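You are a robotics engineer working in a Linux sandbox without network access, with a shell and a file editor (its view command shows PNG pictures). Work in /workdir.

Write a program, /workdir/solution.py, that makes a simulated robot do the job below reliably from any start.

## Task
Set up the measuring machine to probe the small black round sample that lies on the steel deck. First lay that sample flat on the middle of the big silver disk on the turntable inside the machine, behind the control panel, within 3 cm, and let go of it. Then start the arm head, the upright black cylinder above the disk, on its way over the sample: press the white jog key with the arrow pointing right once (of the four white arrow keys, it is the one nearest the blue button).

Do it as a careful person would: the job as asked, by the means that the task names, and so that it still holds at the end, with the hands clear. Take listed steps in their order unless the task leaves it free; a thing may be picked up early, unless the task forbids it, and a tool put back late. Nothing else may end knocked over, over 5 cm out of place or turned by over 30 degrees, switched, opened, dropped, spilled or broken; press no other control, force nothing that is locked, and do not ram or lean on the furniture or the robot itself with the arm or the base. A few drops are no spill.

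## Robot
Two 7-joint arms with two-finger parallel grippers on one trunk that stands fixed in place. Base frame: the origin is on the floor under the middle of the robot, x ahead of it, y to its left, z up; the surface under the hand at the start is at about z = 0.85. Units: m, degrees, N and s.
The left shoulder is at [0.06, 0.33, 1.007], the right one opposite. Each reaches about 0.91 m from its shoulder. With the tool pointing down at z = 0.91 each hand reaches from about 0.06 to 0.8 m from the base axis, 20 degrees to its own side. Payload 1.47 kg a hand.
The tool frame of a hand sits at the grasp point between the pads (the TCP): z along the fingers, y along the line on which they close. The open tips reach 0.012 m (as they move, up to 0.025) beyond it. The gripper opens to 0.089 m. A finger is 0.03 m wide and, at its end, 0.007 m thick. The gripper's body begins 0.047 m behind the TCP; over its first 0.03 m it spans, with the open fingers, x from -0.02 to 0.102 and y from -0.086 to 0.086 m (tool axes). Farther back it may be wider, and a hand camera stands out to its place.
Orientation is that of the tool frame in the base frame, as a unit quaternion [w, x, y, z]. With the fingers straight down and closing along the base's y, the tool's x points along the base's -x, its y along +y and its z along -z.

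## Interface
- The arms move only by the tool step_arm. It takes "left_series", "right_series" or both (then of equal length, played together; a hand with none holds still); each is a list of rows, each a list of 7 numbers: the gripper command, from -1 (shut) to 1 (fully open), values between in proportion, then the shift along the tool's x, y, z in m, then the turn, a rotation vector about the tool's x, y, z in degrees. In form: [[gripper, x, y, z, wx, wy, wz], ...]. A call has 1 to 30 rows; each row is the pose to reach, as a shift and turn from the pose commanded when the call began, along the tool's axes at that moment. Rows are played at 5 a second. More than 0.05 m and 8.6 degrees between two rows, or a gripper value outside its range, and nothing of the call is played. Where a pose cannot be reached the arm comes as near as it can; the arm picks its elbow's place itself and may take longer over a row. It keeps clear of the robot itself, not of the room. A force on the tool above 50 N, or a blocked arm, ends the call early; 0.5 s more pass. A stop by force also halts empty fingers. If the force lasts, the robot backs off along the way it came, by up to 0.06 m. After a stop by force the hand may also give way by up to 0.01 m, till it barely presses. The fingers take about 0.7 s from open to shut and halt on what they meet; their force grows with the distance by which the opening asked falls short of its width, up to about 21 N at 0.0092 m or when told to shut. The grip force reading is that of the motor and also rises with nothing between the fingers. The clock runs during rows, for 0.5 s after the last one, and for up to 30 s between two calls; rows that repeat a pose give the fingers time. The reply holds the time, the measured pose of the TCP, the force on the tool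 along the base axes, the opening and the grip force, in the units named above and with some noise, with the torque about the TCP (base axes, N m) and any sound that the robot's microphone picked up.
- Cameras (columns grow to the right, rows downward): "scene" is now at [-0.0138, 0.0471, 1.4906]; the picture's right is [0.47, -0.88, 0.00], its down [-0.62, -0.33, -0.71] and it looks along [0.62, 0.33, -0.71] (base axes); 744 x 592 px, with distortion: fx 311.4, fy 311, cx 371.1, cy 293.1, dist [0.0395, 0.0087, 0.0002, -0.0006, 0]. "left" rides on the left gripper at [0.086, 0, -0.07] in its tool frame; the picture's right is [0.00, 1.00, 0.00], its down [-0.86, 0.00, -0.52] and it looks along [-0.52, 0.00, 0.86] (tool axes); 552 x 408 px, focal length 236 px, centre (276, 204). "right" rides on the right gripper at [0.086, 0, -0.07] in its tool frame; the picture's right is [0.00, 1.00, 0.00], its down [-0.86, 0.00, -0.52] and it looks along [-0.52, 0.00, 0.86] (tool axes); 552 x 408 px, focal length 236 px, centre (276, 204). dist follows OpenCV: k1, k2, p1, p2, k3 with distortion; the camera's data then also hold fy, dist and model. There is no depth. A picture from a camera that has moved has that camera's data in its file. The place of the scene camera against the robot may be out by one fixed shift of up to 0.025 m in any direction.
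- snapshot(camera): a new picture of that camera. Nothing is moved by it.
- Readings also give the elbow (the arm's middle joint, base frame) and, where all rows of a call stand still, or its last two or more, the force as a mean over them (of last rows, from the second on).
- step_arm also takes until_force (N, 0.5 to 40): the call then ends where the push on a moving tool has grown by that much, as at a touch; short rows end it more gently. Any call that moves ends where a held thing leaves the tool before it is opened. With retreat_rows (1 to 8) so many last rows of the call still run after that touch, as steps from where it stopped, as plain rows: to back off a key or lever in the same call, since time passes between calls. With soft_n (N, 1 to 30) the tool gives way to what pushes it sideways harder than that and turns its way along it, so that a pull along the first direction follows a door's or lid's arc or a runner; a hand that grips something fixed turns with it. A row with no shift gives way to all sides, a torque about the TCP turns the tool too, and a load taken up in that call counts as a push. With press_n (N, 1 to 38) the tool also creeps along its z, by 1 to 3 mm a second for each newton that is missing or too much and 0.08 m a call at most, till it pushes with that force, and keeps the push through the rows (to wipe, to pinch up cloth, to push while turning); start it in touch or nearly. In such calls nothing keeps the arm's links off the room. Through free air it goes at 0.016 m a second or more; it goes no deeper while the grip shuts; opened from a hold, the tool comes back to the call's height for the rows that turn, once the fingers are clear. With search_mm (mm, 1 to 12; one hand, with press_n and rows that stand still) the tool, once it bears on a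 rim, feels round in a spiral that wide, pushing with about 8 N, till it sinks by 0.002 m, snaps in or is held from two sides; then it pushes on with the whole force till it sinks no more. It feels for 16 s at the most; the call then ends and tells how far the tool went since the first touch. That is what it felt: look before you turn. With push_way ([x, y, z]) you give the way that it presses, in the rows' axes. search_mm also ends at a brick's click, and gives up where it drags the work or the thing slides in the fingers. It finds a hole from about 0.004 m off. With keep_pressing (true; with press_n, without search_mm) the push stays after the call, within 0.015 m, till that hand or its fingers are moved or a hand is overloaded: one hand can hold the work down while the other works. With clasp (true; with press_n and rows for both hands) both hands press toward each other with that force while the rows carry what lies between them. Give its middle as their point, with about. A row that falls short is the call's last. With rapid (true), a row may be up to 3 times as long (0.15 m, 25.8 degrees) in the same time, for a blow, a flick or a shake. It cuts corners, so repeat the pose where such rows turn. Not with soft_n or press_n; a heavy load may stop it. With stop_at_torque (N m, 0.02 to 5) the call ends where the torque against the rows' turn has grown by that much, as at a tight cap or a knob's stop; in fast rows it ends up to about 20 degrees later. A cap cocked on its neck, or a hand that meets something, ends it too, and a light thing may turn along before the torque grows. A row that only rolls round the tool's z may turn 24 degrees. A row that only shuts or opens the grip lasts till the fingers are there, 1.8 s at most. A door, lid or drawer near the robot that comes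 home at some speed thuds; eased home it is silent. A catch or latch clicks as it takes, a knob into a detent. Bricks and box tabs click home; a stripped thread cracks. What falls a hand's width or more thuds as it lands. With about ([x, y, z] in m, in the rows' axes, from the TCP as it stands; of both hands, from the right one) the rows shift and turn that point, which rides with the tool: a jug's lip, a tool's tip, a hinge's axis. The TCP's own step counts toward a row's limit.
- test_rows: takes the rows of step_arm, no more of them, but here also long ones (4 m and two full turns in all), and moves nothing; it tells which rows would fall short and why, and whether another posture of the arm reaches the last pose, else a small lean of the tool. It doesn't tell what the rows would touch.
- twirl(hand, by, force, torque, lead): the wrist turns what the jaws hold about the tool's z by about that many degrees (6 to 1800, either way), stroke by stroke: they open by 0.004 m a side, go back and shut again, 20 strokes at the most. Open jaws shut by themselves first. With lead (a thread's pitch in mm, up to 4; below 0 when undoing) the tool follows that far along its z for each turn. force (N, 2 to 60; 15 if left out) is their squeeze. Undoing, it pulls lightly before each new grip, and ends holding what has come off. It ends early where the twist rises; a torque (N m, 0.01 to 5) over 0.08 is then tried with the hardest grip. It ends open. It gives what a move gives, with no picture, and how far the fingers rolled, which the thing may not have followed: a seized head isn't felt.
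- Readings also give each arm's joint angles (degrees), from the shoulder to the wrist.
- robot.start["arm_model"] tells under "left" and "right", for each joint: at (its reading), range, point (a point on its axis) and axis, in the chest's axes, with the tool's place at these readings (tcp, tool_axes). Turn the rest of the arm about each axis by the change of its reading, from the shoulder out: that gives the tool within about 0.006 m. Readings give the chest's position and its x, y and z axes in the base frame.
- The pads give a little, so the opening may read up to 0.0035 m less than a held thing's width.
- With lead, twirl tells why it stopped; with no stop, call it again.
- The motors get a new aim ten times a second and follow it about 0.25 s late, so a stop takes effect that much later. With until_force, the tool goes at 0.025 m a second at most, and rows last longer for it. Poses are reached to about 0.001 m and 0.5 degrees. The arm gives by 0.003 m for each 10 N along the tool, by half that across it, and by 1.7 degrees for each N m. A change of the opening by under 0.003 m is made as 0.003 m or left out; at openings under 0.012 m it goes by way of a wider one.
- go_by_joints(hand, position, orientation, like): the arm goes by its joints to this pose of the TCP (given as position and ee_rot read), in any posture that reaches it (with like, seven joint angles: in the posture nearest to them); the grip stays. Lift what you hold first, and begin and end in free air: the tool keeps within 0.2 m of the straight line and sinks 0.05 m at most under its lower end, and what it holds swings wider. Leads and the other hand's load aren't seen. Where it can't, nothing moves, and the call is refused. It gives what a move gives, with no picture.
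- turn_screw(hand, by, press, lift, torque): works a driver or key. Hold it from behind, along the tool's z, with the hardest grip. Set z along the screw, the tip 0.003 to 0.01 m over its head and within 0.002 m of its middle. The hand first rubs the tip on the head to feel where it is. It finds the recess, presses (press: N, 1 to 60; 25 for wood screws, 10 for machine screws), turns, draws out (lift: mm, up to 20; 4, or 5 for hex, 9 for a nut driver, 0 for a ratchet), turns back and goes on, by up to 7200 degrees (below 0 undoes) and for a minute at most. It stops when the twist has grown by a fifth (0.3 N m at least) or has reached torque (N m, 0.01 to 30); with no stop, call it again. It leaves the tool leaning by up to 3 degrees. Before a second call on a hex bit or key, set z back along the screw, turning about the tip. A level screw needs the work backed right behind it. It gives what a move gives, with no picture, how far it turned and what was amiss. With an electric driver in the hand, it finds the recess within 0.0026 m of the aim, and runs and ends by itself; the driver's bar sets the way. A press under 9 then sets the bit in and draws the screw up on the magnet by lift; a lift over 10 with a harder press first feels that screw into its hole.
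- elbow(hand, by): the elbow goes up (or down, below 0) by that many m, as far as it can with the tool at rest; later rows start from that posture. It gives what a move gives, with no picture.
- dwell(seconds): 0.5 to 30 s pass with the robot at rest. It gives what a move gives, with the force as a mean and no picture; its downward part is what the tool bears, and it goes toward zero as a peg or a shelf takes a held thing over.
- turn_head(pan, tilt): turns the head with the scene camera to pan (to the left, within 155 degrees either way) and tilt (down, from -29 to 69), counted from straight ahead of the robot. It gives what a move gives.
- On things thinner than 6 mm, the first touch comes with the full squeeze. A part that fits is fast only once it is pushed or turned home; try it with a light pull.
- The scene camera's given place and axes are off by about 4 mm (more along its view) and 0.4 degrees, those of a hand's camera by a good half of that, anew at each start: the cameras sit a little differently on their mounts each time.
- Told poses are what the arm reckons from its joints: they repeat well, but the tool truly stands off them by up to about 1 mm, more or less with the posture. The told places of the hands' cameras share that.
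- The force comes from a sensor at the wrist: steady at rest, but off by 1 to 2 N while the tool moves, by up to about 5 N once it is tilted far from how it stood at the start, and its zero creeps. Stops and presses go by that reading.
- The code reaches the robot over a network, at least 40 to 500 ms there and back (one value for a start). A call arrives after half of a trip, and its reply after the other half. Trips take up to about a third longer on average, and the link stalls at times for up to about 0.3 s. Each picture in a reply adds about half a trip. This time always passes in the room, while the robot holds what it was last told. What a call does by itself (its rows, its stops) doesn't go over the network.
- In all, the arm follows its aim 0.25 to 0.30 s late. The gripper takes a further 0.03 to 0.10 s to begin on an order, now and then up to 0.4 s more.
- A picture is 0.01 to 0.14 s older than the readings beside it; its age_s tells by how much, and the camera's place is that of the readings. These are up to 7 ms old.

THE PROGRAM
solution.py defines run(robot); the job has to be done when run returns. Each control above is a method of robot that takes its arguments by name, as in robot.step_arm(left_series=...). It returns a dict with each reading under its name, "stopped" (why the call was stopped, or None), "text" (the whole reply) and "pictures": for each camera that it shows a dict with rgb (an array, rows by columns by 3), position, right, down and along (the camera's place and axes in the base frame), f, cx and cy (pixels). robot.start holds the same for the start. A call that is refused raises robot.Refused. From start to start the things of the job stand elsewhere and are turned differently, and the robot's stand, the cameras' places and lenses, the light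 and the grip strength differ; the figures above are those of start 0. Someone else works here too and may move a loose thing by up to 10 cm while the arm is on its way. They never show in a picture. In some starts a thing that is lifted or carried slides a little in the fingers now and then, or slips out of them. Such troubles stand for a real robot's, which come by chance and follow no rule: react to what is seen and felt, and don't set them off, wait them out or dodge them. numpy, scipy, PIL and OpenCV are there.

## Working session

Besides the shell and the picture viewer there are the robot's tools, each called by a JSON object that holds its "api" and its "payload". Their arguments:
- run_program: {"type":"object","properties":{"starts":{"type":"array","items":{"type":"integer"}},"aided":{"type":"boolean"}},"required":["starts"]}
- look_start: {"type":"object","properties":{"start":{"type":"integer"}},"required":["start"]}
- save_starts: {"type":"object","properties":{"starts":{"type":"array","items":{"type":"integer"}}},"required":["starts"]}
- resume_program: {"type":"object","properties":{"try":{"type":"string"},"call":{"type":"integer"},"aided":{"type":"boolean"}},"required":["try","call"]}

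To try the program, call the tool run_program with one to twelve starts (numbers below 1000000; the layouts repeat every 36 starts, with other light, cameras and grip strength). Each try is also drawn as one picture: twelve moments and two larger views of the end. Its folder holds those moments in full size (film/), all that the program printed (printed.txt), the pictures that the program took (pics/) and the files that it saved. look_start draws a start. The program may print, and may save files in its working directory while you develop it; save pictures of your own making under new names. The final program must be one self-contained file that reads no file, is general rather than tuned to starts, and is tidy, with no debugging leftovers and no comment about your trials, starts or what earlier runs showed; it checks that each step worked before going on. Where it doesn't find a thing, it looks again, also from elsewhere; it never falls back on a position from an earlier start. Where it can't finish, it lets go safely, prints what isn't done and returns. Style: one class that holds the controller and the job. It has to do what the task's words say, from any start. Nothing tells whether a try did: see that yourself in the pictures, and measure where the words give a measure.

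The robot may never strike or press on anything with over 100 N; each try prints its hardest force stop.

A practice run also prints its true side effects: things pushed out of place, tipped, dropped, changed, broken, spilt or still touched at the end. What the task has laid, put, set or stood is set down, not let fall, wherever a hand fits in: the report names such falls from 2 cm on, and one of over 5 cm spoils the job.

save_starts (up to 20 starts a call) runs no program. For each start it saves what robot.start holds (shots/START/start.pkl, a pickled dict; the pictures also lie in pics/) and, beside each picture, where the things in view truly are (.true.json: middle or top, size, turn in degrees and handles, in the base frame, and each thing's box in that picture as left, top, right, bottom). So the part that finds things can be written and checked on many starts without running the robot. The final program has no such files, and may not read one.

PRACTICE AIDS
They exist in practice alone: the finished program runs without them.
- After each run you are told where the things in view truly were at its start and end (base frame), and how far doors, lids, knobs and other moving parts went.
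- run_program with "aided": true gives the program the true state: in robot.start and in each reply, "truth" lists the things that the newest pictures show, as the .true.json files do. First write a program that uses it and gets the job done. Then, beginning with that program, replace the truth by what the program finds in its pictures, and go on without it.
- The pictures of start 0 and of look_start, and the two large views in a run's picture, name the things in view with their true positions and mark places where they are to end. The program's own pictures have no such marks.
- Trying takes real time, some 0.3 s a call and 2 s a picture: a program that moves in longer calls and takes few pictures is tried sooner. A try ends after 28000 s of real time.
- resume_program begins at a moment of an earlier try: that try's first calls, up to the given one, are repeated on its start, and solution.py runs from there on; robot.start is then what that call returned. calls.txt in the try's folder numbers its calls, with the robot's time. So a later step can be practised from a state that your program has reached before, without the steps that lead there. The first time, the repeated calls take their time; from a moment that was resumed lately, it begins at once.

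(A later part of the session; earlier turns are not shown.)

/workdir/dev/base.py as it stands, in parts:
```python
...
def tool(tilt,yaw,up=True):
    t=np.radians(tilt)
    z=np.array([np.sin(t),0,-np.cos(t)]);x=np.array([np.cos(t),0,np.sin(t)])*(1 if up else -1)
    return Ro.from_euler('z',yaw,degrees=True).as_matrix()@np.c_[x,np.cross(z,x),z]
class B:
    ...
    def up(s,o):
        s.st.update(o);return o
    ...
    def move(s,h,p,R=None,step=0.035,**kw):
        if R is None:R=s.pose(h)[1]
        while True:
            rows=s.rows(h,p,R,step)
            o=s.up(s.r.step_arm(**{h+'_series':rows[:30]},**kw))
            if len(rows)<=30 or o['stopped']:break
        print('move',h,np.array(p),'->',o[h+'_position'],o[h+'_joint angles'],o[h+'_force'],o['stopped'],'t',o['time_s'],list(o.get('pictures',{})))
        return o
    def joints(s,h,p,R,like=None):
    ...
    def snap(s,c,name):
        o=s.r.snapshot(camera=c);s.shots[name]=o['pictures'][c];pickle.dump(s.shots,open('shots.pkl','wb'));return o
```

View /workdir/runs/003_start0/film.png

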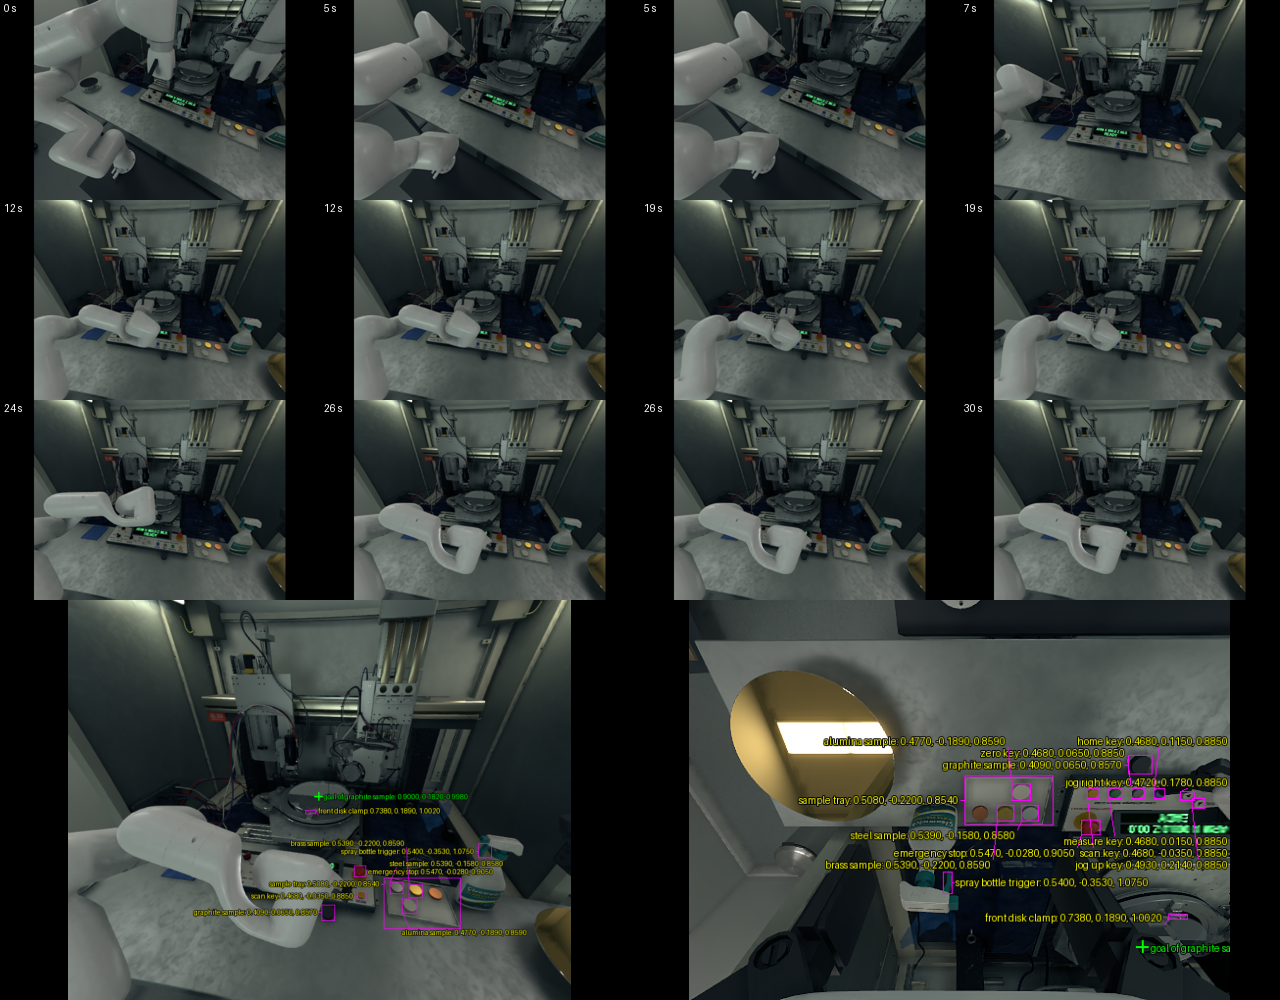

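```bash
cd /workdir; cat > dev/mont.py <<'E'
import sys,cv2,numpy as np
def mont(files,out='/tmp/a.png',cols=3,scale=1.2,g=0.65):
    ims=[cv2.imread(f) if isinstance(f,str) else f for f in files]
    h=max(i.shape[0] for i in ims);w=max(i.shape[1] for i in ims)
    ims=[np.pad(i,((0,h-i.shape[0]),(0,w-i.shape[1]),(0,0))) for i in ims]
    while len(ims)%cols: ims.append(ims[0]*0)
    im=np.vstack([np.hstack(ims[k:k+cols]) for k in range(0,len(ims),cols)])
    cv2.imwrite(out,cv2.resize((255*(im/255.)**g).astype('uint8'),None,fx=scale,fy=scale,interpolation=cv2.INTER_CUBIC))
if __name__=='__main__':
    mont(sys.argv[3:],cols=int(sys.argv[1]),scale=float(sys.argv[2]))
E
cd runs/003_start0/pics; python3 ../../../dev/mont.py 3 1.2 007_left.png 009_left.png 012_left.png 014_left.png 017_left.png 019_left.png 021_left.png 027_left.png 029_left.png; cp /tmp/a.png /tmp/b.png;  python3 ../../../dev/mont.py 1 2.2 005_scene.png
```

```text
(no output)
```

View /tmp/b.png

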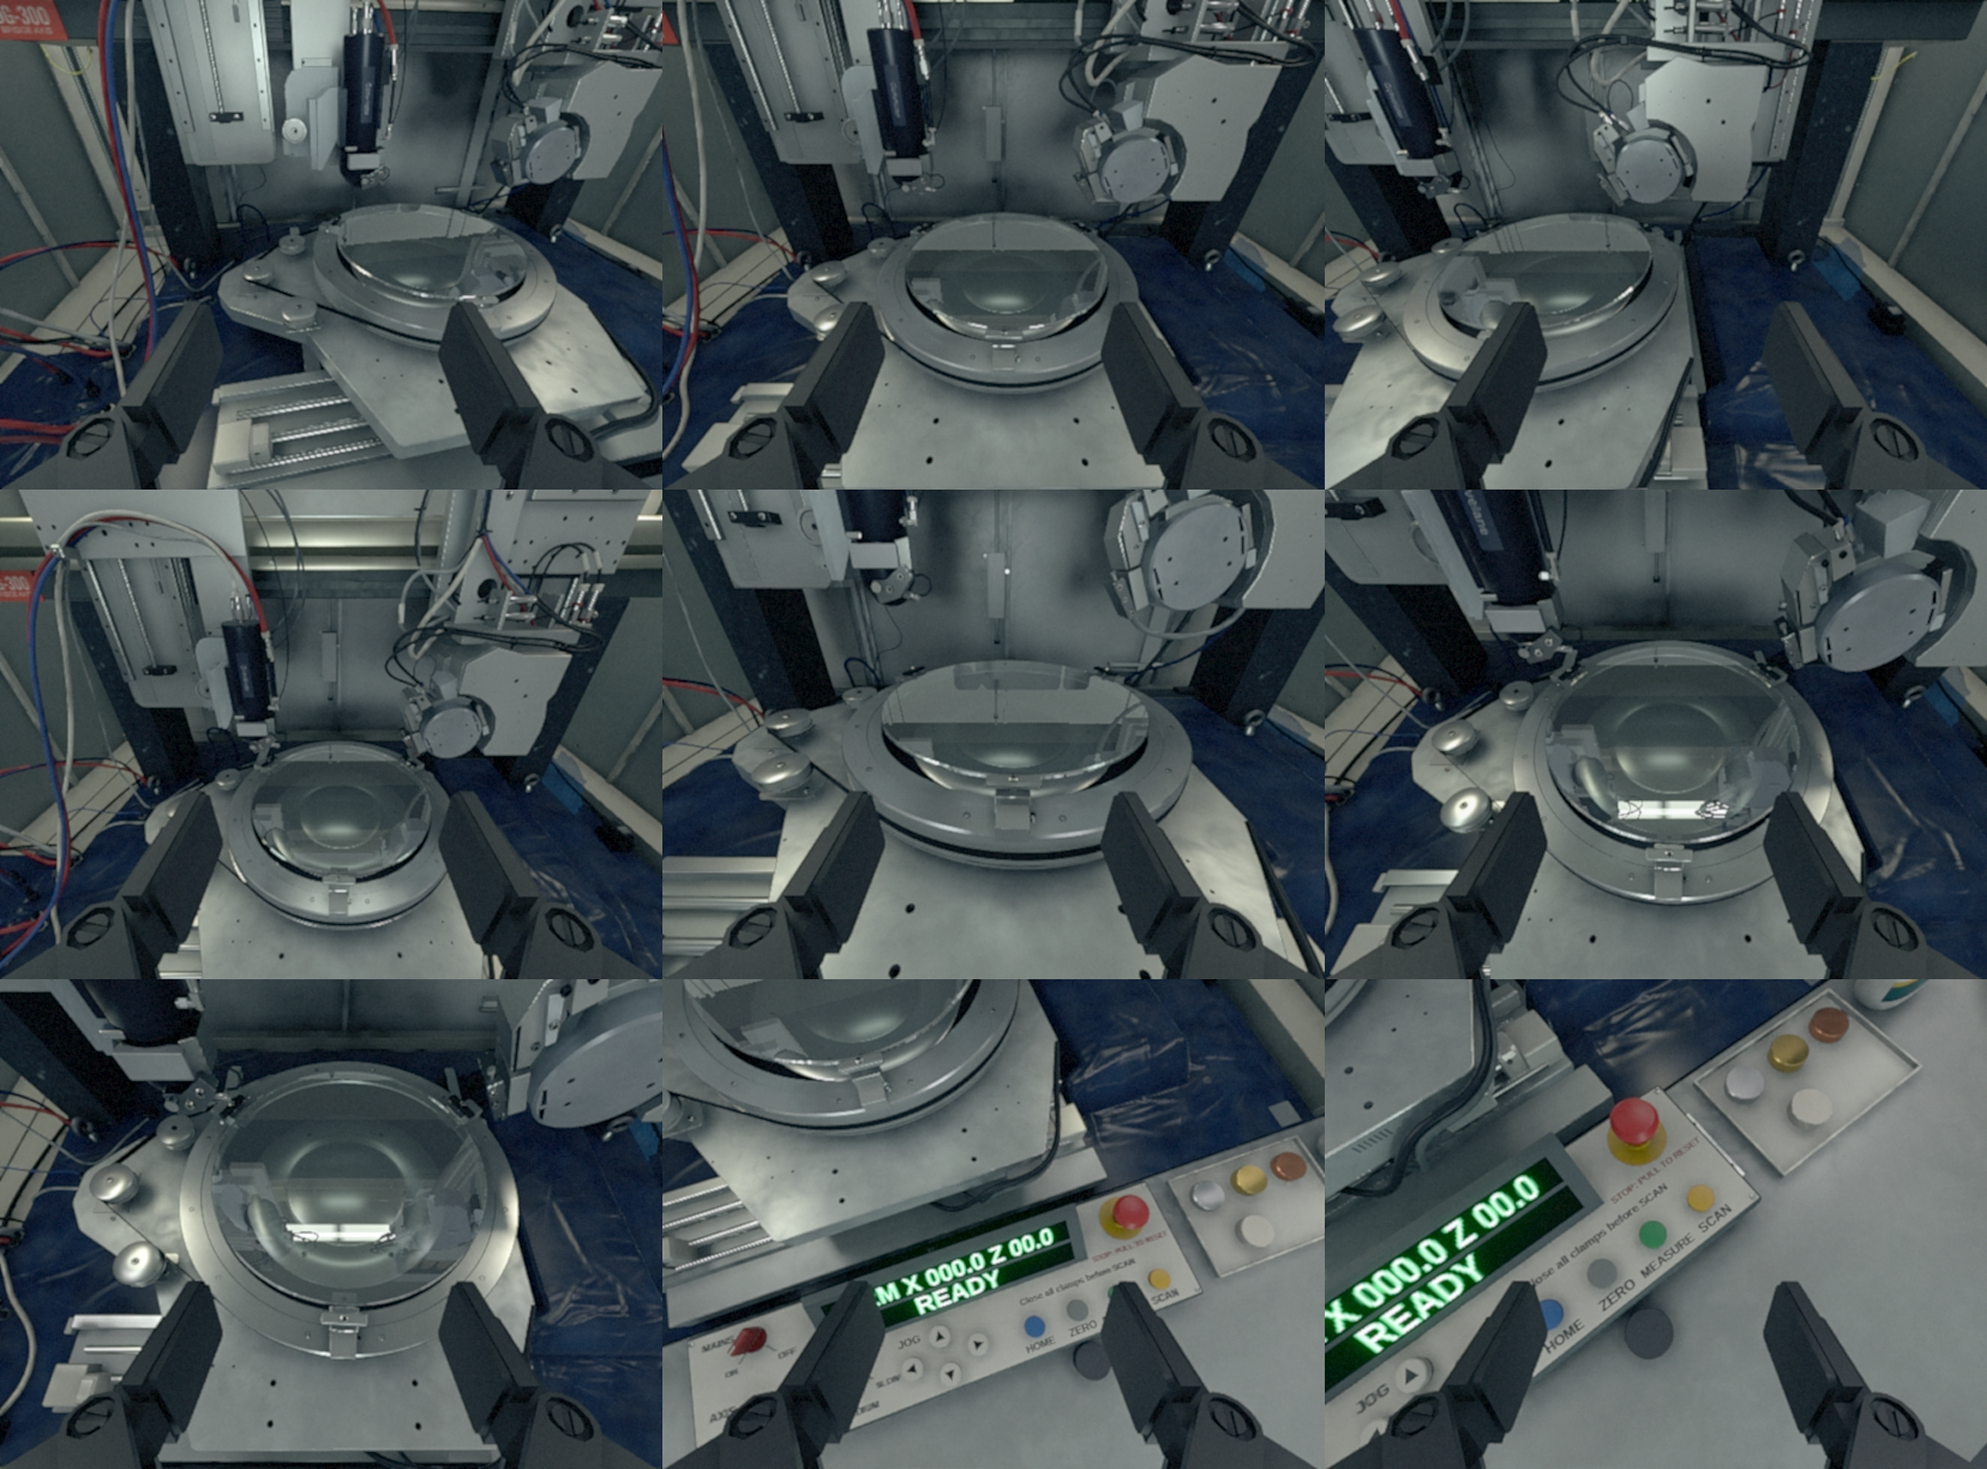

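View /tmp/a.png

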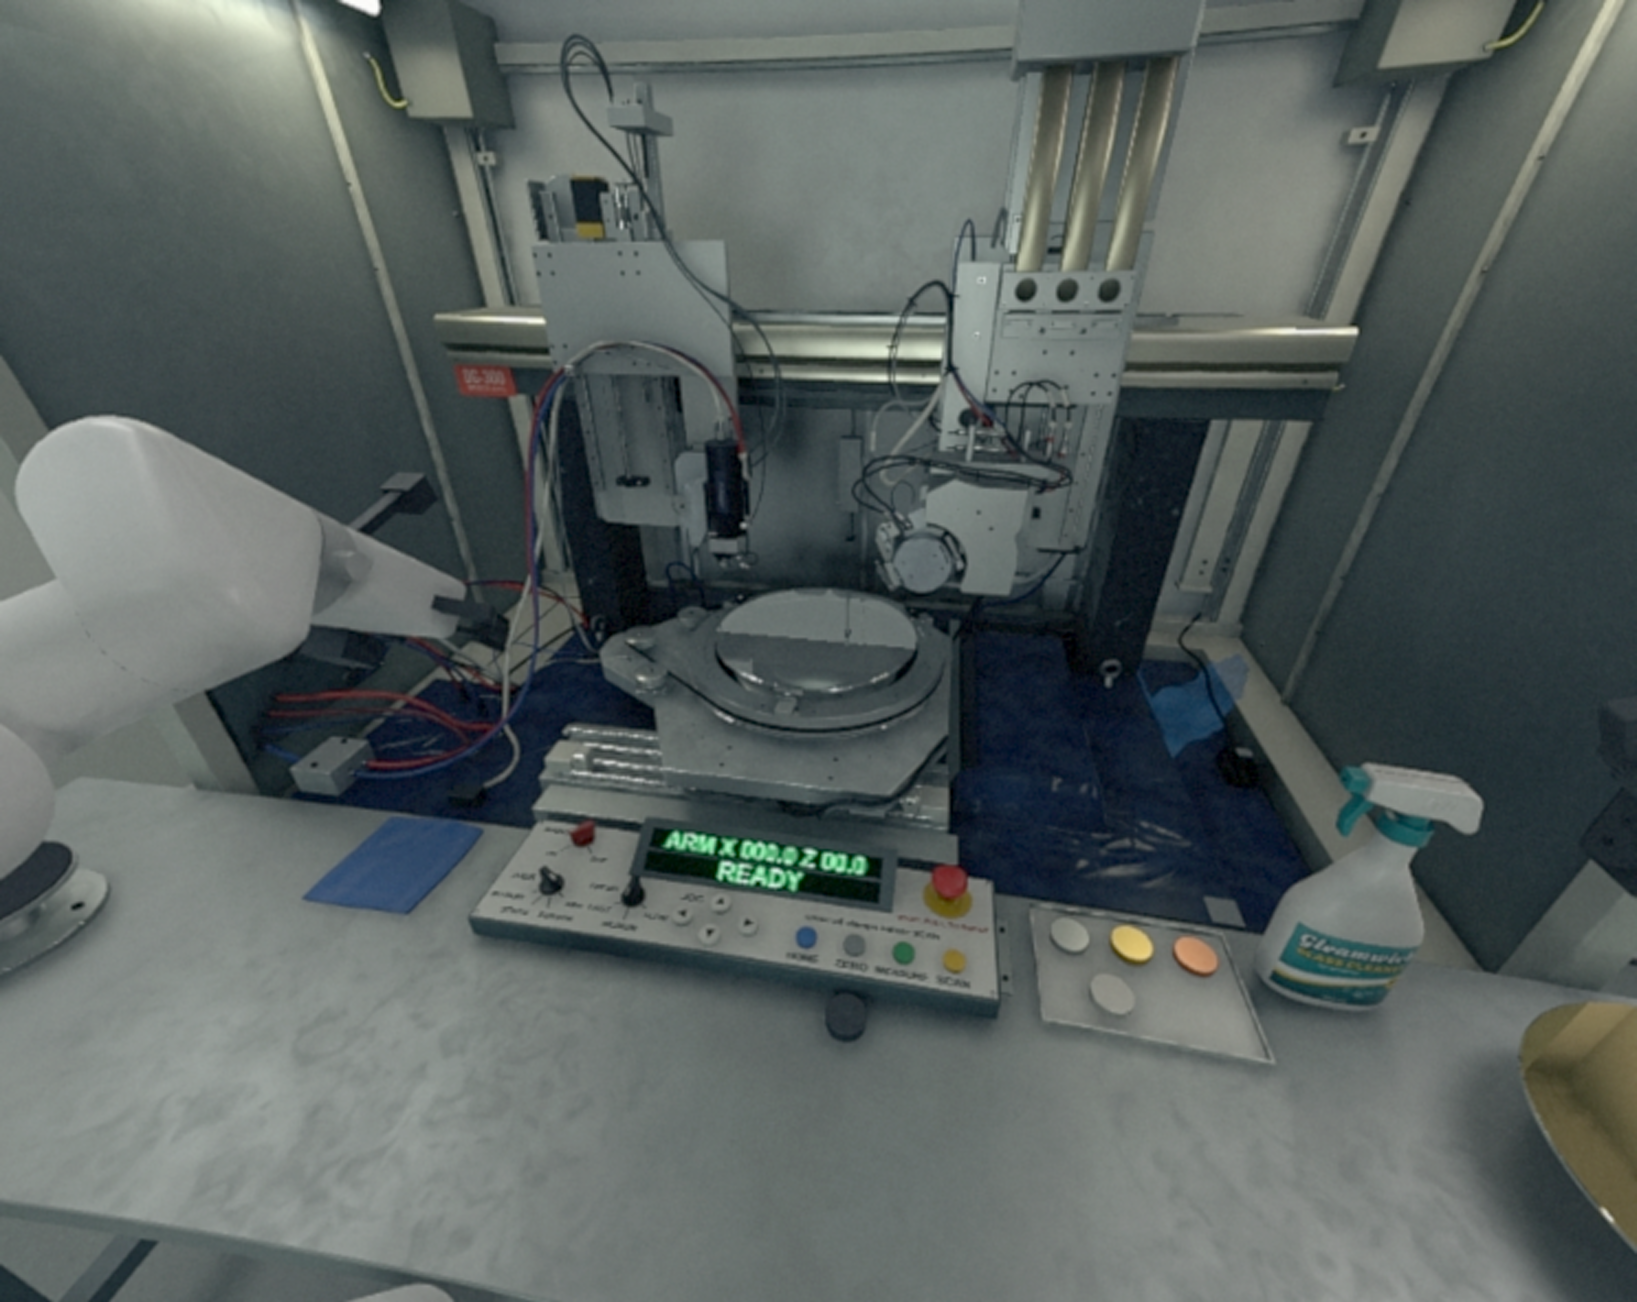

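```bash
cd /workdir; cat > dev/geo.py <<'E'
import numpy as np,cv2,pickle
np.set_printoptions(precision=4,suppress=True,linewidth=200)
def proj(c,P):
    P=np.asarray(P,float)-c['position'];z=P@c['along'];x=P@c['right']/z;y=P@c['down']/z
    if 'dist' in c:
        k1,k2,p1,p2,k3=c['dist'];r=x*x+y*y;g=1+r*(k1+r*(k2+r*k3))
        x,y=x*g+2*p1*x*y+p2*(r+2*x*x),y*g+p1*(r+2*y*y)+2*p2*x*y
    return np.stack([c['cx']+c['f']*x,c['cy']+c.get('fy',c['f'])*y],-1)
def ray(c,uv):
    K=np.array([[c['f'],0,c['cx']],[0,c.get('fy',c['f']),c['cy']],[0,0,1]])
    x,y=cv2.undistortPoints(np.array([[uv]],float),K,np.array(c.get('dist',np.zeros(5)),float))[0,0]
    d=c['along']+x*c['right']+y*c['down'];return d/np.linalg.norm(d)
def tri(obs):
    A=np.zeros((3,3));b=np.zeros(3)
    for c,uv in obs:
        d=ray(c,uv);M=np.eye(3)-np.outer(d,d);A+=M;b+=M@c['position']
    p=np.linalg.solve(A,b);return p,[np.round(proj(c,p)-uv,1) for c,uv in obs]
def plan(c,z,x0,x1,y0,y1,res):
    X,Y=np.meshgrid(np.arange(x1,x0,-res),np.arange(y1,y0,-res),indexing='ij')
    uv=proj(c,np.stack([X,Y,X*0+z],-1)).astype('f4')
    return cv2.remap(c['rgb'],uv[...,0],uv[...,1],cv2.INTER_CUBIC)
E
cat > dev/g1.py <<'E'
from geo import *
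from mont import mont
S=pickle.load(open('/workdir/runs/003_start0/shots.pkl','rb'))
def m(k,x,y):
    i=int(k[1]);return S[k],((x/1.2)-552*(i%3),(y/1.2)-408*(i//3))
print('arm cyl bottom',tri([m('l0',363,152),m('l1',908,157),m('l2',1428,152),m('l3',252,722)]))
print('arm tip',tri([m('l0',370,185),m('l1',915,195),m('l2',1440,193),m('l3',262,755),m('l4',897,600)]))
print('arm cyl top',tri([m('l0',363,35),m('l1',890,32),m('l3',242,625)]))
print('sensor centre',tri([m('l0',553,155),m('l1',1143,171),m('l2',1647,173),m('l3',452,732),m('l4',1193,555),m('l5',1878,620)]))
print('sensor left',tri([m('l1',1075,165),m('l4',1105,550),m('l5',1785,620)]))
print('clamp',tri([m('l1',1005,340),m('l4',1012,778),m('l5',1668,853),m('l6',343,1310)]))
print('hole',tri([m('l1',929,460),m('l4',910,908),m('l5',1592,938),m('l6',272,1383)]))
ims=[]
for k in ['l1','l3','l5','l6','s0','l7']:
    im=plan(S[k],0.998,0.62,1.18,-0.098,0.462,0.001)[...,::-1].copy()
    for r in (150,200):
        for a in np.arange(0,6.28,0.15): cv2.circle(im,(int(280+r*np.cos(a)),int(280+r*np.sin(a))),1,(0,0,255),-1)
    ims.append(im)
mont(ims,scale=1.15)
E
cd dev; python3 g1.py
```

```text
arm cyl bottom (array([0.8819, 0.3051, 1.1504]), [array([-0. , -0.7]), array([-1.4,  0. ]), array([-2.2,  4.2]), array([ 3.1, -3.2])])
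arm tip (array([0.8653, 0.2956, 1.107 ]), [array([0.9, 1.3]), array([0.9, 0.4]), array([-1.4,  2.2]), array([ 1.7, -4. ]), array([-3.5,  0.1])])
arm cyl top (array([0.896 , 0.3074, 1.2745]), [array([0.8, 1.4]), array([-1.3,  0.7]), array([ 0.2, -1.7])])
sensor centre (array([0.8585, 0.0326, 1.1405]), [array([ 0.1, -0.5]), array([-7.2, -1.2]), array([ 1.1, -2.6]), array([ 1.6, -0.2]), array([4.8, 1. ]), array([-0.5,  6.2])])
sensor left (array([0.8609, 0.1054, 1.1456]), [array([-2., -0.]), array([ 5.1, -0.6]), array([-2.4, -0.1])])
clamp (array([0.7403, 0.1888, 0.9955]), [array([-1.5, -4.1]), array([0.1, 5.2]), array([ 0.7, -1.9]), array([1. , 2.8])])
hole (array([0.6776, 0.2637, 0.9143]), [array([  2.4, -18.9]), array([-3.5, 20.4]), array([-0.7,  4.7]), array([ 0.3, -0.1])])
```

View /tmp/a.png

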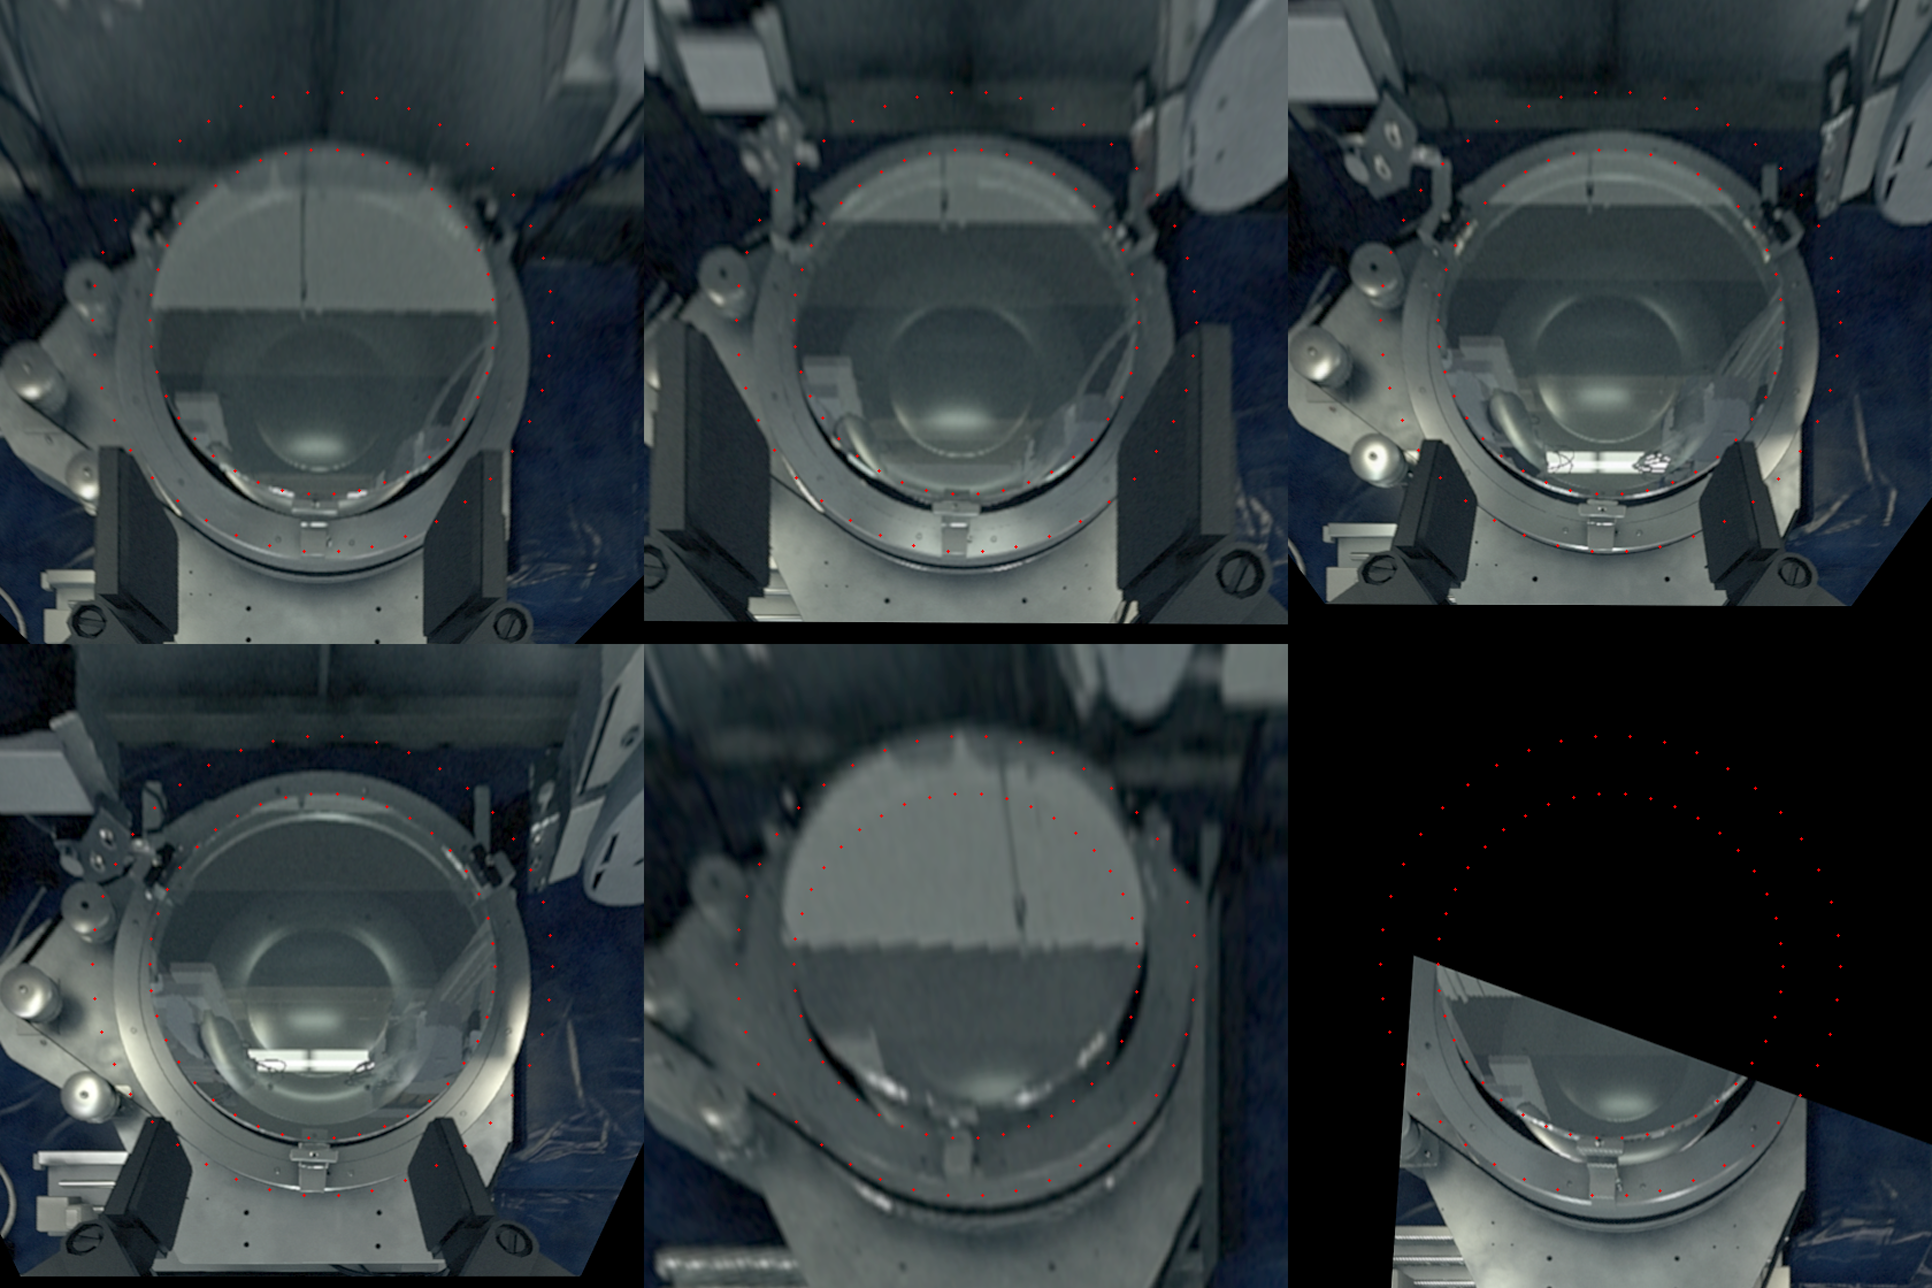

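```bash
cd /workdir; cat > dev/e2.py <<'E'
def grip(b,h,gap):
    b.g[h]=gap/0.089*2-1
    o=b.up(b.r.step_arm(**{h+'_series':[[b.g[h],0,0,0,0,0,0]]*2}));print('gap',o[h+'_finger_gap'],o[h+'_gripper_force'],o['time_s'])
def run(robot):
    b=B(robot)
    robot.turn_head(pan=10,tilt=45)
    b.move('right',(0.30,-0.33,1.27))
    o=b.joints('left',(0.36,0.1,1.0),tool(0,0),like=[40,0,0,130,0,50,40]);b.snap('left','a0');b.snap('scene','a1')
    for gap in [0.089,0.07,0.055,0.04,0.0]:
        grip(b,'left',gap)
        b.move('left',(0.34,0.1,0.885),tool(0,0))
        o=b.move('left',(0.34,0.1,0.85),tool(0,0),step=0.002,until_force=3)
        b.move('left',(0.34,0.1,0.89),tool(0,0))
    print(o['text'])
    b.move('left',(0.34,0.1,1.0),tool(0,0))
    o=b.joints('left',(0.36,-0.02,0.95),tool(45,-50),like=[50,0,0,165,0,-30,0])
    b.snap('scene','a2');b.snap('right','a3')
    for gap in [0.089,0.07,0.055,0.04]:
        grip(b,'left',gap)
        b.move('left',(0.36,-0.02,0.89),tool(45,-50))
        o=b.move('left',(0.36,-0.02,0.85),tool(45,-50),step=0.002,until_force=3)
        b.snap('left','g%d'%(gap*1000))
        b.move('left',(0.36,-0.02,0.89),tool(45,-50))
    b.snap('scene','a4')
    b.move('left',(0.36,-0.02,0.98),tool(45,-50))
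    for p,y in [((0.45,0.05,1.0),-36),((0.55,0.12,1.02),-23),((0.65,0.18,1.05),-14),((0.75,0.2,1.06),-10),((0.82,0.195,1.06),-10),((0.89,0.183,1.05),-10)]:
        o=b.move('left',p,tool(45,y));print(o['left_elbow'])
    b.snap('left','a5');b.snap('scene','a6')
    o=b.move('left',(0.89,0.183,0.99),tool(45,-10),step=0.002,until_force=3)
    b.snap('left','a7');b.snap('scene','a8');b.snap('right','a9')
    b.move('left',(0.89,0.183,1.05),tool(45,-10))
    b.move('left',(0.65,0.22,1.06),tool(45,-10))
    b.move('left',(0.472,0.178,0.98),tool(0,0));b.snap('left','k0')
    grip(b,'left',0)
    b.move('left',(0.472,0.178,0.925),tool(0,0));b.snap('left','k1');b.snap('scene','k2')
    o=b.move('left',(0.472,0.178,0.90),tool(0,0),step=0.001,until_force=5);print(o['text'])
    b.snap('scene','k3')
    b.move('left',(0.472,0.178,0.95),tool(0,0));b.snap('left','k4')
    b.move('left',(0.45,0.15,1.05),tool(45,-20));b.snap('left','k5');b.snap('scene','k6')
    robot.dwell(seconds=5);b.snap('left','k7');b.snap('scene','k8')
E
cat dev/base.py dev/e2.py > solution.py
```

```text
(no output)
```

{"api": "run_program", "payload": {"starts": [0]}}

```text
start 0: the program ran to its end; ended at 102 s after 81 calls; force stops 0; side effects: none; picture: runs/004_start0/film.png
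truly, at the start (base frame, m): graphite sample middle [0.409, 0.065, 0.857], turned 125.0 degrees; middle of the circular disk top [0.9, 0.182, 0.998], turned -90.0 degrees; jog right key middle [0.472, 0.178, 0.885], slid to -0.0 (shut 0.0, open 0.002); emergency stop middle [0.547, -0.028, 0.905], slid to -0.0 (shut 0.0, open 0.006); scan key middle [0.468, -0.035, 0.885], slid to -0.0 (shut 0.0, open 0.002); measure key middle [0.468, 0.015, 0.885], slid to -0.0 (shut 0.0, open 0.002); spray bottle trigger middle [0.54, -0.353, 1.075], turned to -0.0 degrees (shut 0.0, open 20.0); zero key middle [0.468, 0.065, 0.885], slid to -0.0 (shut 0.0, open 0.002); jog down key middle [0.454, 0.214, 0.885], slid to -0.0 (shut 0.0, open 0.002); jog left key middle [0.472, 0.25, 0.885], slid to -0.0 (shut 0.0, open 0.002); alumina sample middle [0.477, -0.189, 0.859], turned -90.0 degrees; jog up key middle [0.493, 0.214, 0.885], slid to -0.0 (shut 0.0, open 0.002); steel sample middle [0.539, -0.158, 0.858], turned -90.0 degrees; home key middle [0.468, 0.115, 0.885], slid to -0.0 (shut 0.0, open 0.002); speed dial middle [0.487, 0.312, 0.89], turned to 60.0 degrees (shut 0.0, open 120.0); brass sample middle [0.539, -0.22, 0.859], turned -90.0 degrees
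truly, at the end (base frame, m): graphite sample middle [0.409, 0.065, 0.857], turned 125.0 degrees; middle of the circular disk top [0.9, 0.182, 0.998], turned -90.0 degrees; jog right key middle [0.472, 0.178, 0.885], slid to -0.0 (shut 0.0, open 0.002); home key middle [0.468, 0.115, 0.885], slid to -0.0 (shut 0.0, open 0.002); jog down key middle [0.454, 0.214, 0.885], slid to -0.0 (shut 0.0, open 0.002); jog up key middle [0.493, 0.214, 0.885], slid to -0.0 (shut 0.0, open 0.002); zero key middle [0.468, 0.065, 0.885], slid to -0.0 (shut 0.0, open 0.002); jog left key middle [0.472, 0.25, 0.885], slid to -0.0 (shut 0.0, open 0.002); measure key middle [0.468, 0.015, 0.885], slid to -0.0 (shut 0.0, open 0.002); speed dial middle [0.487, 0.312, 0.89], turned to 60.0 degrees (shut 0.0, open 120.0); scan key middle [0.468, -0.035, 0.885], slid to -0.0 (shut 0.0, open 0.002); emergency stop middle [0.547, -0.028, 0.905], slid to -0.0 (shut 0.0, open 0.006); front disk clamp middle [0.738, 0.189, 1.002], turned to 0.0 degrees (shut 0.0, open 90.0); axis dial middle [0.487, 0.408, 0.89], turned to 0.0 degrees (shut 0.0, open 120.0); spray bottle trigger middle [0.54, -0.353, 1.075], turned to -0.0 degrees (shut 0.0, open 20.0); mains switch middle [0.557, 0.405, 0.89], turned to 90.0 degrees (shut 0.0, open 90.0)
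truly, parts that move: jog right key slides from 0 (shut) to 2 (open) mm: -0 at the start, -0 to 1.9 on the way, -0 at the end; emergency stop slides from 0 (shut) to 6 (open) mm: -0 at the start, -0 to -0 on the way, -0 at the end; scan key slides from 0 (shut) to 2 (open) mm: -0 at the start, -0 to -0 on the way, -0 at the end; measure key slides from 0 (shut) to 2 (open) mm: -0 at the start, -0 to -0 on the way, -0 at the end; spray bottle trigger turns from 0 (shut) to 20 (open) degrees: -0 at the start, -0 to -0 on the way, -0 at the end; zero key slides from 0 (shut) to 2 (open) mm: -0 at the start, -0 to -0 on the way, -0 at the end; jog down key slides from 0 (shut) to 2 (open) mm: -0 at the start, -0 to -0 on the way, -0 at the end; jog left key slides from 0 (shut) to 2 (open) mm: -0 at the start, -0 to -0 on the way, -0 at the end
183 1.05 ] -> [0.8897, 0.1826, 1.0515] [13.1, 52.9, -6.7, 45.0, 7.1, 37.5, -2.7] [-0.1, 0.3, 0.2] None t 74.0 []
[0.3201, 0.276, 1.1419]
move left [0.89  0.183 0.99 ] -> [0.8898, 0.1828, 1.0256] [13.3, 52.2, -6.4, 50.6, 7.3, 32.4, -3.2] [0.0, -0.1, 0.8] stopped in row 16 (left hand): the force on the tool changed by as much as was asked; the commanded pose now lies on the row's line, as far along as the tool got t 78.2 []
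move left [0.89  0.183 1.05 ] -> [0.8906, 0.1829, 1.0495] [13.0, 53.0, -6.5, 45.2, 7.0, 37.0, -2.8] [0.0, 0.0, 0.1] None t 80.3 []
move left [0.65 0.22 1.06] -> [0.6492, 0.2215, 1.0591] [19.7, -2.2, -9.3, 125.4, -1.9, 11.5, 1.9] [0.2, 0.0, 0.1] None t 82.5 []
move left [0.472 0.178 0.98 ] -> [0.4721, 0.1772, 0.9816] [22.6, -6.2, -2.3, 121.3, -0.1, 64.9, 20.5] [0.1, 0.0, 0.1] None t 84.7 []
gap 0.0 16.9 86.3
move left [0.472 0.178 0.925] -> [0.4718, 0.1786, 0.9245] [22.3, -2.9, -2.1, 127.5, -0.1, 55.6, 20.0] [-0.1, 0.2, 0.4] None t 87.3 []
move left [0.472 0.178 0.9  ] -> [0.4722, 0.1782, 0.9104] [22.3, -1.8, -2.0, 128.7, -0.2, 53.1, 20.5] [0.1, 0.3, 2.4] stopped in row 20 (left hand): the force on the tool changed by as much as was asked; the commanded pose now lies on the row's line, as far along as the tool got t 92.2 []
time_s: 92.2
left_position: [0.4722, 0.1782, 0.9104]
left_ee_rot: [-0.001, 1.0, 0.001, 0.0]
left_force: [0.1, 0.3, 2.4]
left_ft_torque: [-0.02, -0.01, -0.01]
left_finger_gap: 0.0
left_gripper_force: 15.8
left_joint angles: [22.3, -1.8, -2.0, 128.7, -0.2, 53.1, 20.5]
left_elbow: [0.1009, 0.3151, 1.301]
right_position: [0.2999, -0.3301, 1.2699]
right_ee_rot: [-0.001, 0.0, 1.0, 0.0]
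right_force: [0.1, -0.5, 0.0]
right_ft_torque: [0.07, 0.0, 0.0]
right_finger_gap: 0.0887
right_gripper_force: 0.1
right_joint angles: [19.4, -30.8, -9.5, 91.7, -5.5, 118.7, -171.4]
right_elbow: [-0.037, -0.3732, 1.2849]
left joints allow a turn about the tool's z of: [190.0, -150.0]
chest position: [0.0, -0.0001, 1.0071]
chest axes: [[1.0, 0.0, 0.0], [0.0, 1.0, 0.0], [0.0, 0.0, 1.0]]
head pan, tilt: [10.0, 45.0]
heard: click
stopped in row 20 (left hand): the force on the tool changed by as much as was asked; the commanded pose now lies on the row's line, as far along as the tool got
move left [0.472 0.178 0.95 ] -> [0.4714, 0.1781, 0.9494] [22.2, -4.7, -1.8, 125.2, -0.2, 59.5, 20.6] [-0.1, 0.1, 0.2] None t 93.5 []
move left [0.45 0.15 1.05] -> [0.4495, 0.1496, 1.0505] [23.8, -37.2, 1.1, 156.6, -9.5, 15.7, 12.9] [0.0, -0.1, 0.1] None t 95.8 []
```

```bash
cd /workdir; grep -v '^left_\|^right_\|^chest' runs/004_start0/printed.txt | sed 's/stopped in row \([0-9]*\).*got/STOP\1/' | cut -c1-200; cd dev; python3 -c "
from geo import *;from mont import mont
S=pickle.load(open('../runs/004_start0/shots.pkl','rb'))
mont([S[k]['rgb'][...,::-1] for k in ['a0','g55','g40','a5','a7','k0','k1','k5','k7']],'/tmp/b.png',scale=1.15)
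mont([S[k]['rgb'][...,::-1] for k in ['a1','a4','a8','k3','k6','k8']],scale=0.88)
"
```

```text
move right [ 0.3  -0.33  1.27] -> [0.2993, -0.3305, 1.2702] [19.4, -31.0, -9.6, 91.9, -5.5, 118.6, -171.5] [0.0, 0.2, -0.4] None t 3.9 []
joints left [0.36 0.1  1.  ] -> [0.3603, 0.1, 0.9993] [37.1, -18.8, 0.4, 130.6, 0.1, 68.1, 37.3] [0.0, 0.1, 0.0] None t 8.0
gap 0.0887 0.0 9.4
move left [0.34  0.1   0.885] -> [0.3397, 0.0996, 0.8857] [37.1, -13.9, 2.4, 145.8, 0.7, 48.3, 39.3] [0.0, -0.4, -0.1] None t 10.8 []
move left [0.34 0.1  0.85] -> [0.34, 0.0998, 0.8621] [36.9, -11.1, 2.5, 147.7, 0.8, 43.5, 38.8] [-0.2, 0.0, 0.3] STOP14 t 14.2 []
move left [0.34 0.1  0.89] -> [0.3391, 0.1006, 0.89] [36.7, -14.8, 2.6, 145.9, 1.0, 48.8, 38.7] [-0.1, -0.1, -0.3] None t 15.0 []
gap 0.07 0.0 16.2
move left [0.34  0.1   0.885] -> [0.3407, 0.0997, 0.885] [36.7, -13.8, 2.6, 145.9, 1.0, 47.9, 38.7] [0.2, -0.1, -0.1] None t 17.1 []
move left [0.34 0.1  0.85] -> [0.3403, 0.0999, 0.8686] [36.6, -12.0, 2.7, 147.3, 0.9, 44.6, 38.2] [0.2, 0.1, 0.6] STOP10 t 19.7 []
move left [0.34 0.1  0.89] -> [0.3399, 0.1005, 0.8905] [36.4, -14.9, 3.1, 146.0, 0.6, 48.5, 39.0] [0.2, 0.0, 0.0] None t 20.6 []
gap 0.0548 0.1 21.8
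move left [0.34  0.1   0.885] -> [0.3399, 0.0994, 0.8844] [36.5, -13.8, 3.0, 146.0, 1.0, 47.8, 38.7] [0.0, 0.0, -0.1] None t 22.6 []
move left [0.34 0.1  0.85] -> [0.3399, 0.0998, 0.8718] [36.3, -12.4, 3.1, 147.0, 1.0, 45.4, 38.7] [-0.1, -0.1, 0.6] STOP9 t 25.0 []
move left [0.34 0.1  0.89] -> [0.3401, 0.1009, 0.8902] [36.2, -14.7, 3.0, 145.8, 1.1, 48.8, 38.5] [0.1, -0.1, 0.0] None t 25.8 []
gap 0.04 0.1 27.0
move left [0.34  0.1   0.885] -> [0.3399, 0.0999, 0.885] [36.2, -13.8, 3.3, 145.9, 0.9, 48.1, 38.6] [0.2, -0.1, 0.1] None t 27.9 []
move left [0.34 0.1  0.85] -> [0.3397, 0.1001, 0.8742] [36.1, -12.6, 3.4, 146.8, 0.9, 46.0, 38.6] [-0.1, 0.5, 0.5] STOP8 t 30.0 []
move left [0.34 0.1  0.89] -> [0.3404, 0.1003, 0.8902] [36.0, -14.5, 3.3, 145.5, 1.0, 49.1, 38.4] [0.1, 0.0, -0.1] None t 30.9 []
gap 0.0 17.0 32.3
move left [0.34  0.1   0.885] -> [0.34, 0.0999, 0.8847] [36.0, -13.8, 3.5, 145.9, 1.0, 48.1, 38.5] [-0.1, 0.2, 0.0] None t 33.1 []
move left [0.34 0.1  0.85] -> [0.34, 0.0999, 0.8744] [35.8, -12.6, 3.6, 146.7, 1.0, 46.0, 38.6] [0.0, -0.1, 0.4] STOP7 t 35.2 []
move left [0.34 0.1  0.89] -> [0.34, 0.1, 0.89] [35.7, -14.6, 3.7, 145.8, 1.1, 48.7, 38.9] [0.4, -0.3, -0.1] None t 36.0 []
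time_s: 35.2
left joints allow a turn about the tool's z of: [220.0, -140.0]
head pan, tilt: [10.0, 45.0]
STOP7
move left [0.34 0.1  1.  ] -> [0.3397, 0.1005, 1.0001] [35.1, -22.2, 3.6, 133.3, 1.7, 68.8, 37.7] [0.3, -0.2, -0.6] None t 37.5 []
joints left [ 0.36 -0.02  0.95] -> [0.3605, -0.02, 0.9498] [51.7, -16.0, -3.4, 160.1, -3.1, -9.1, 1.2] [0.2, 0.2, -0.1] None t 39.8
gap 0.0887 0.1 41.8
move left [ 0.36 -0.02  0.89] -> [0.3594, -0.0199, 0.8902] [51.4, -3.2, -3.1, 161.9, -2.9, -23.6, 1.4] [0.0, 0.1, -0.2] None t 42.8 []
move left [ 0.36 -0.02  0.85] -> [0.3607, -0.0206, 0.8692] [51.3, 2.3, -2.9, 161.7, -2.5, -29.0, 1.2] [0.1, 0.4, 1.1] STOP13 t 46.1 []
move left [ 0.36 -0.02  0.89] -> [0.3593, -0.0198, 0.8897] [51.1, -3.0, -2.6, 162.0, -2.4, -24.1, 1.1] [-0.1, 0.2, 0.1] None t 47.1 []
gap 0.0695 0.1 48.3
move left [ 0.36 -0.02  0.89] -> [0.3602, -0.0196, 0.8899] [51.1, -3.0, -2.9, 161.9, -3.0, -24.0, 1.3] [0.3, 0.1, -0.1] None t 49.1 []
move left [ 0.36 -0.02  0.85] -> [0.3604, -0.0197, 0.8738] [50.9, 1.0, -2.7, 161.8, -2.8, -27.9, 1.3] [-0.2, 0.4, 0.7] STOP11 t 51.9 []
move left [ 0.36 -0.02  0.89] -> [0.359, -0.0198, 0.8899] [50.9, -3.0, -2.4, 162.0, -2.5, -24.0, 1.1] [0.2, 0.3, 0.0] None t 52.9 []
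gap 0.0548 0.1 54.1
move left [ 0.36 -0.02  0.89] -> [0.3603, -0.0198, 0.89] [50.8, -3.0, -2.6, 161.9, -3.0, -24.0, 1.4] [0.1, 0.0, -0.1] None t 54.9 []
move left [ 0.36 -0.02  0.85] -> [0.3605, -0.0197, 0.8761] [50.7, 0.5, -2.5, 161.8, -2.9, -27.4, 1.3] [0.1, 0.1, 0.2] STOP9 t 57.3 []
move left [ 0.36 -0.02  0.89] -> [0.3591, -0.0204, 0.8902] [50.7, -3.2, -1.8, 161.8, -1.3, -23.4, 0.2] [0.2, 0.2, -0.1] None t 58.3 []
gap 0.0395 0.1 59.5
move left [ 0.36 -0.02  0.89] -> [0.3596, -0.0195, 0.89] [50.6, -3.0, -2.6, 162.1, -3.5, -24.3, 1.6] [0.1, 0.2, 0.0] None t 60.4 []
move left [ 0.36 -0.02  0.85] -> [0.3598, -0.0193, 0.8772] [50.4, 0.1, -2.4, 162.0, -3.5, -27.4, 1.5] [0.2, -0.1, 0.3] STOP9 t 62.7 []
move left [ 0.36 -0.02  0.89] -> [0.36, -0.021, 0.8898] [50.7, -3.2, -2.0, 161.5, -2.0, -22.8, 1.2] [-0.1, 0.2, 0.1] None t 63.7 []
move left [ 0.36 -0.02  0.98] -> [0.3601, -0.0187, 0.9804] [51.5, -21.4, -2.9, 158.5, -2.3, -2.2, 0.7] [0.2, 0.1, 0.2] None t 65.1 []
move left [0.45 0.05 1.  ] -> [0.4505, 0.0489, 1.0006] [38.7, -19.6, -3.6, 153.1, -3.5, 1.5, 2.1] [0.3, 0.1, 0.0] None t 66.5 []
[0.0241, 0.3631, 1.3011]
move left [0.55 0.12 1.02] -> [0.5497, 0.1203, 1.02] [27.2, -11.4, -4.7, 141.8, -5.7, 4.6, 4.5] [0.2, 0.2, 0.4] None t 68.0 []
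[0.056, 0.337, 1.3051]
move left [0.65 0.18 1.05] -> [0.6496, 0.1799, 1.0503] [23.2, 0.2, -9.0, 123.9, -1.6, 11.0, 1.7] [-0.1, 0.0, 0.1] None t 69.5 []
[0.112, 0.317, 1.2999]
move left [0.75 0.2  1.06] -> [0.7502, 0.1999, 1.0599] [19.0, 17.0, -8.9, 101.2, 5.4, 16.8, -2.9] [-0.1, 0.1, 0.0] None t 70.9 []
[0.191, 0.2939, 1.2722]
move left [0.82  0.195 1.06 ] -> [0.8197, 0.1945, 1.0603] [15.6, 31.2, -7.1, 79.7, 7.5, 24.5, -4.4] [0.0, -0.1, 0.3] None t 71.9 []
[0.2509, 0.2829, 1.231]
move left [0.89  0.183 1.05 ] -> [0.8897, 0.1826, 1.0515] [13.1, 52.9, -6.7, 45.0, 7.1, 37.5, -2.7] [-0.1, 0.3, 0.2] None t 74.0 []
[0.3201, 0.276, 1.1419]
move left [0.89  0.183 0.99 ] -> [0.8898, 0.1828, 1.0256] [13.3, 52.2, -6.4, 50.6, 7.3, 32.4, -3.2] [0.0, -0.1, 0.8] STOP16 t 78.2 []
move left [0.89  0.183 1.05 ] -> [0.8906, 0.1829, 1.0495] [13.0, 53.0, -6.5, 45.2, 7.0, 37.0, -2.8] [0.0, 0.0, 0.1] None t 80.3 []
move left [0.65 0.22 1.06] -> [0.6492, 0.2215, 1.0591] [19.7, -2.2, -9.3, 125.4, -1.9, 11.5, 1.9] [0.2, 0.0, 0.1] None t 82.5 []
move left [0.472 0.178 0.98 ] -> [0.4721, 0.1772, 0.9816] [22.6, -6.2, -2.3, 121.3, -0.1, 64.9, 20.5] [0.1, 0.0, 0.1] None t 84.7 []
gap 0.0 16.9 86.3
move left [0.472 0.178 0.925] -> [0.4718, 0.1786, 0.9245] [22.3, -2.9, -2.1, 127.5, -0.1, 55.6, 20.0] [-0.1, 0.2, 0.4] None t 87.3 []
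move left [0.472 0.178 0.9  ] -> [0.4722, 0.1782, 0.9104] [22.3, -1.8, -2.0, 128.7, -0.2, 53.1, 20.5] [0.1, 0.3, 2.4] STOP20 t 92.2 []
time_s: 92.2
left joints allow a turn about the tool's z of: [190.0, -150.0]
head pan, tilt: [10.0, 45.0]
heard: click
STOP20
move left [0.472 0.178 0.95 ] -> [0.4714, 0.1781, 0.9494] [22.2, -4.7, -1.8, 125.2, -0.2, 59.5, 20.6] [-0.1, 0.1, 0.2] None t 93.5 []
move left [0.45 0.15 1.05] -> [0.4495, 0.1496, 1.0505] [23.8, -37.2, 1.1, 156.6, -9.5, 15.7, 12.9] [0.0, -0.1, 0.1] None t 95.8 []
```

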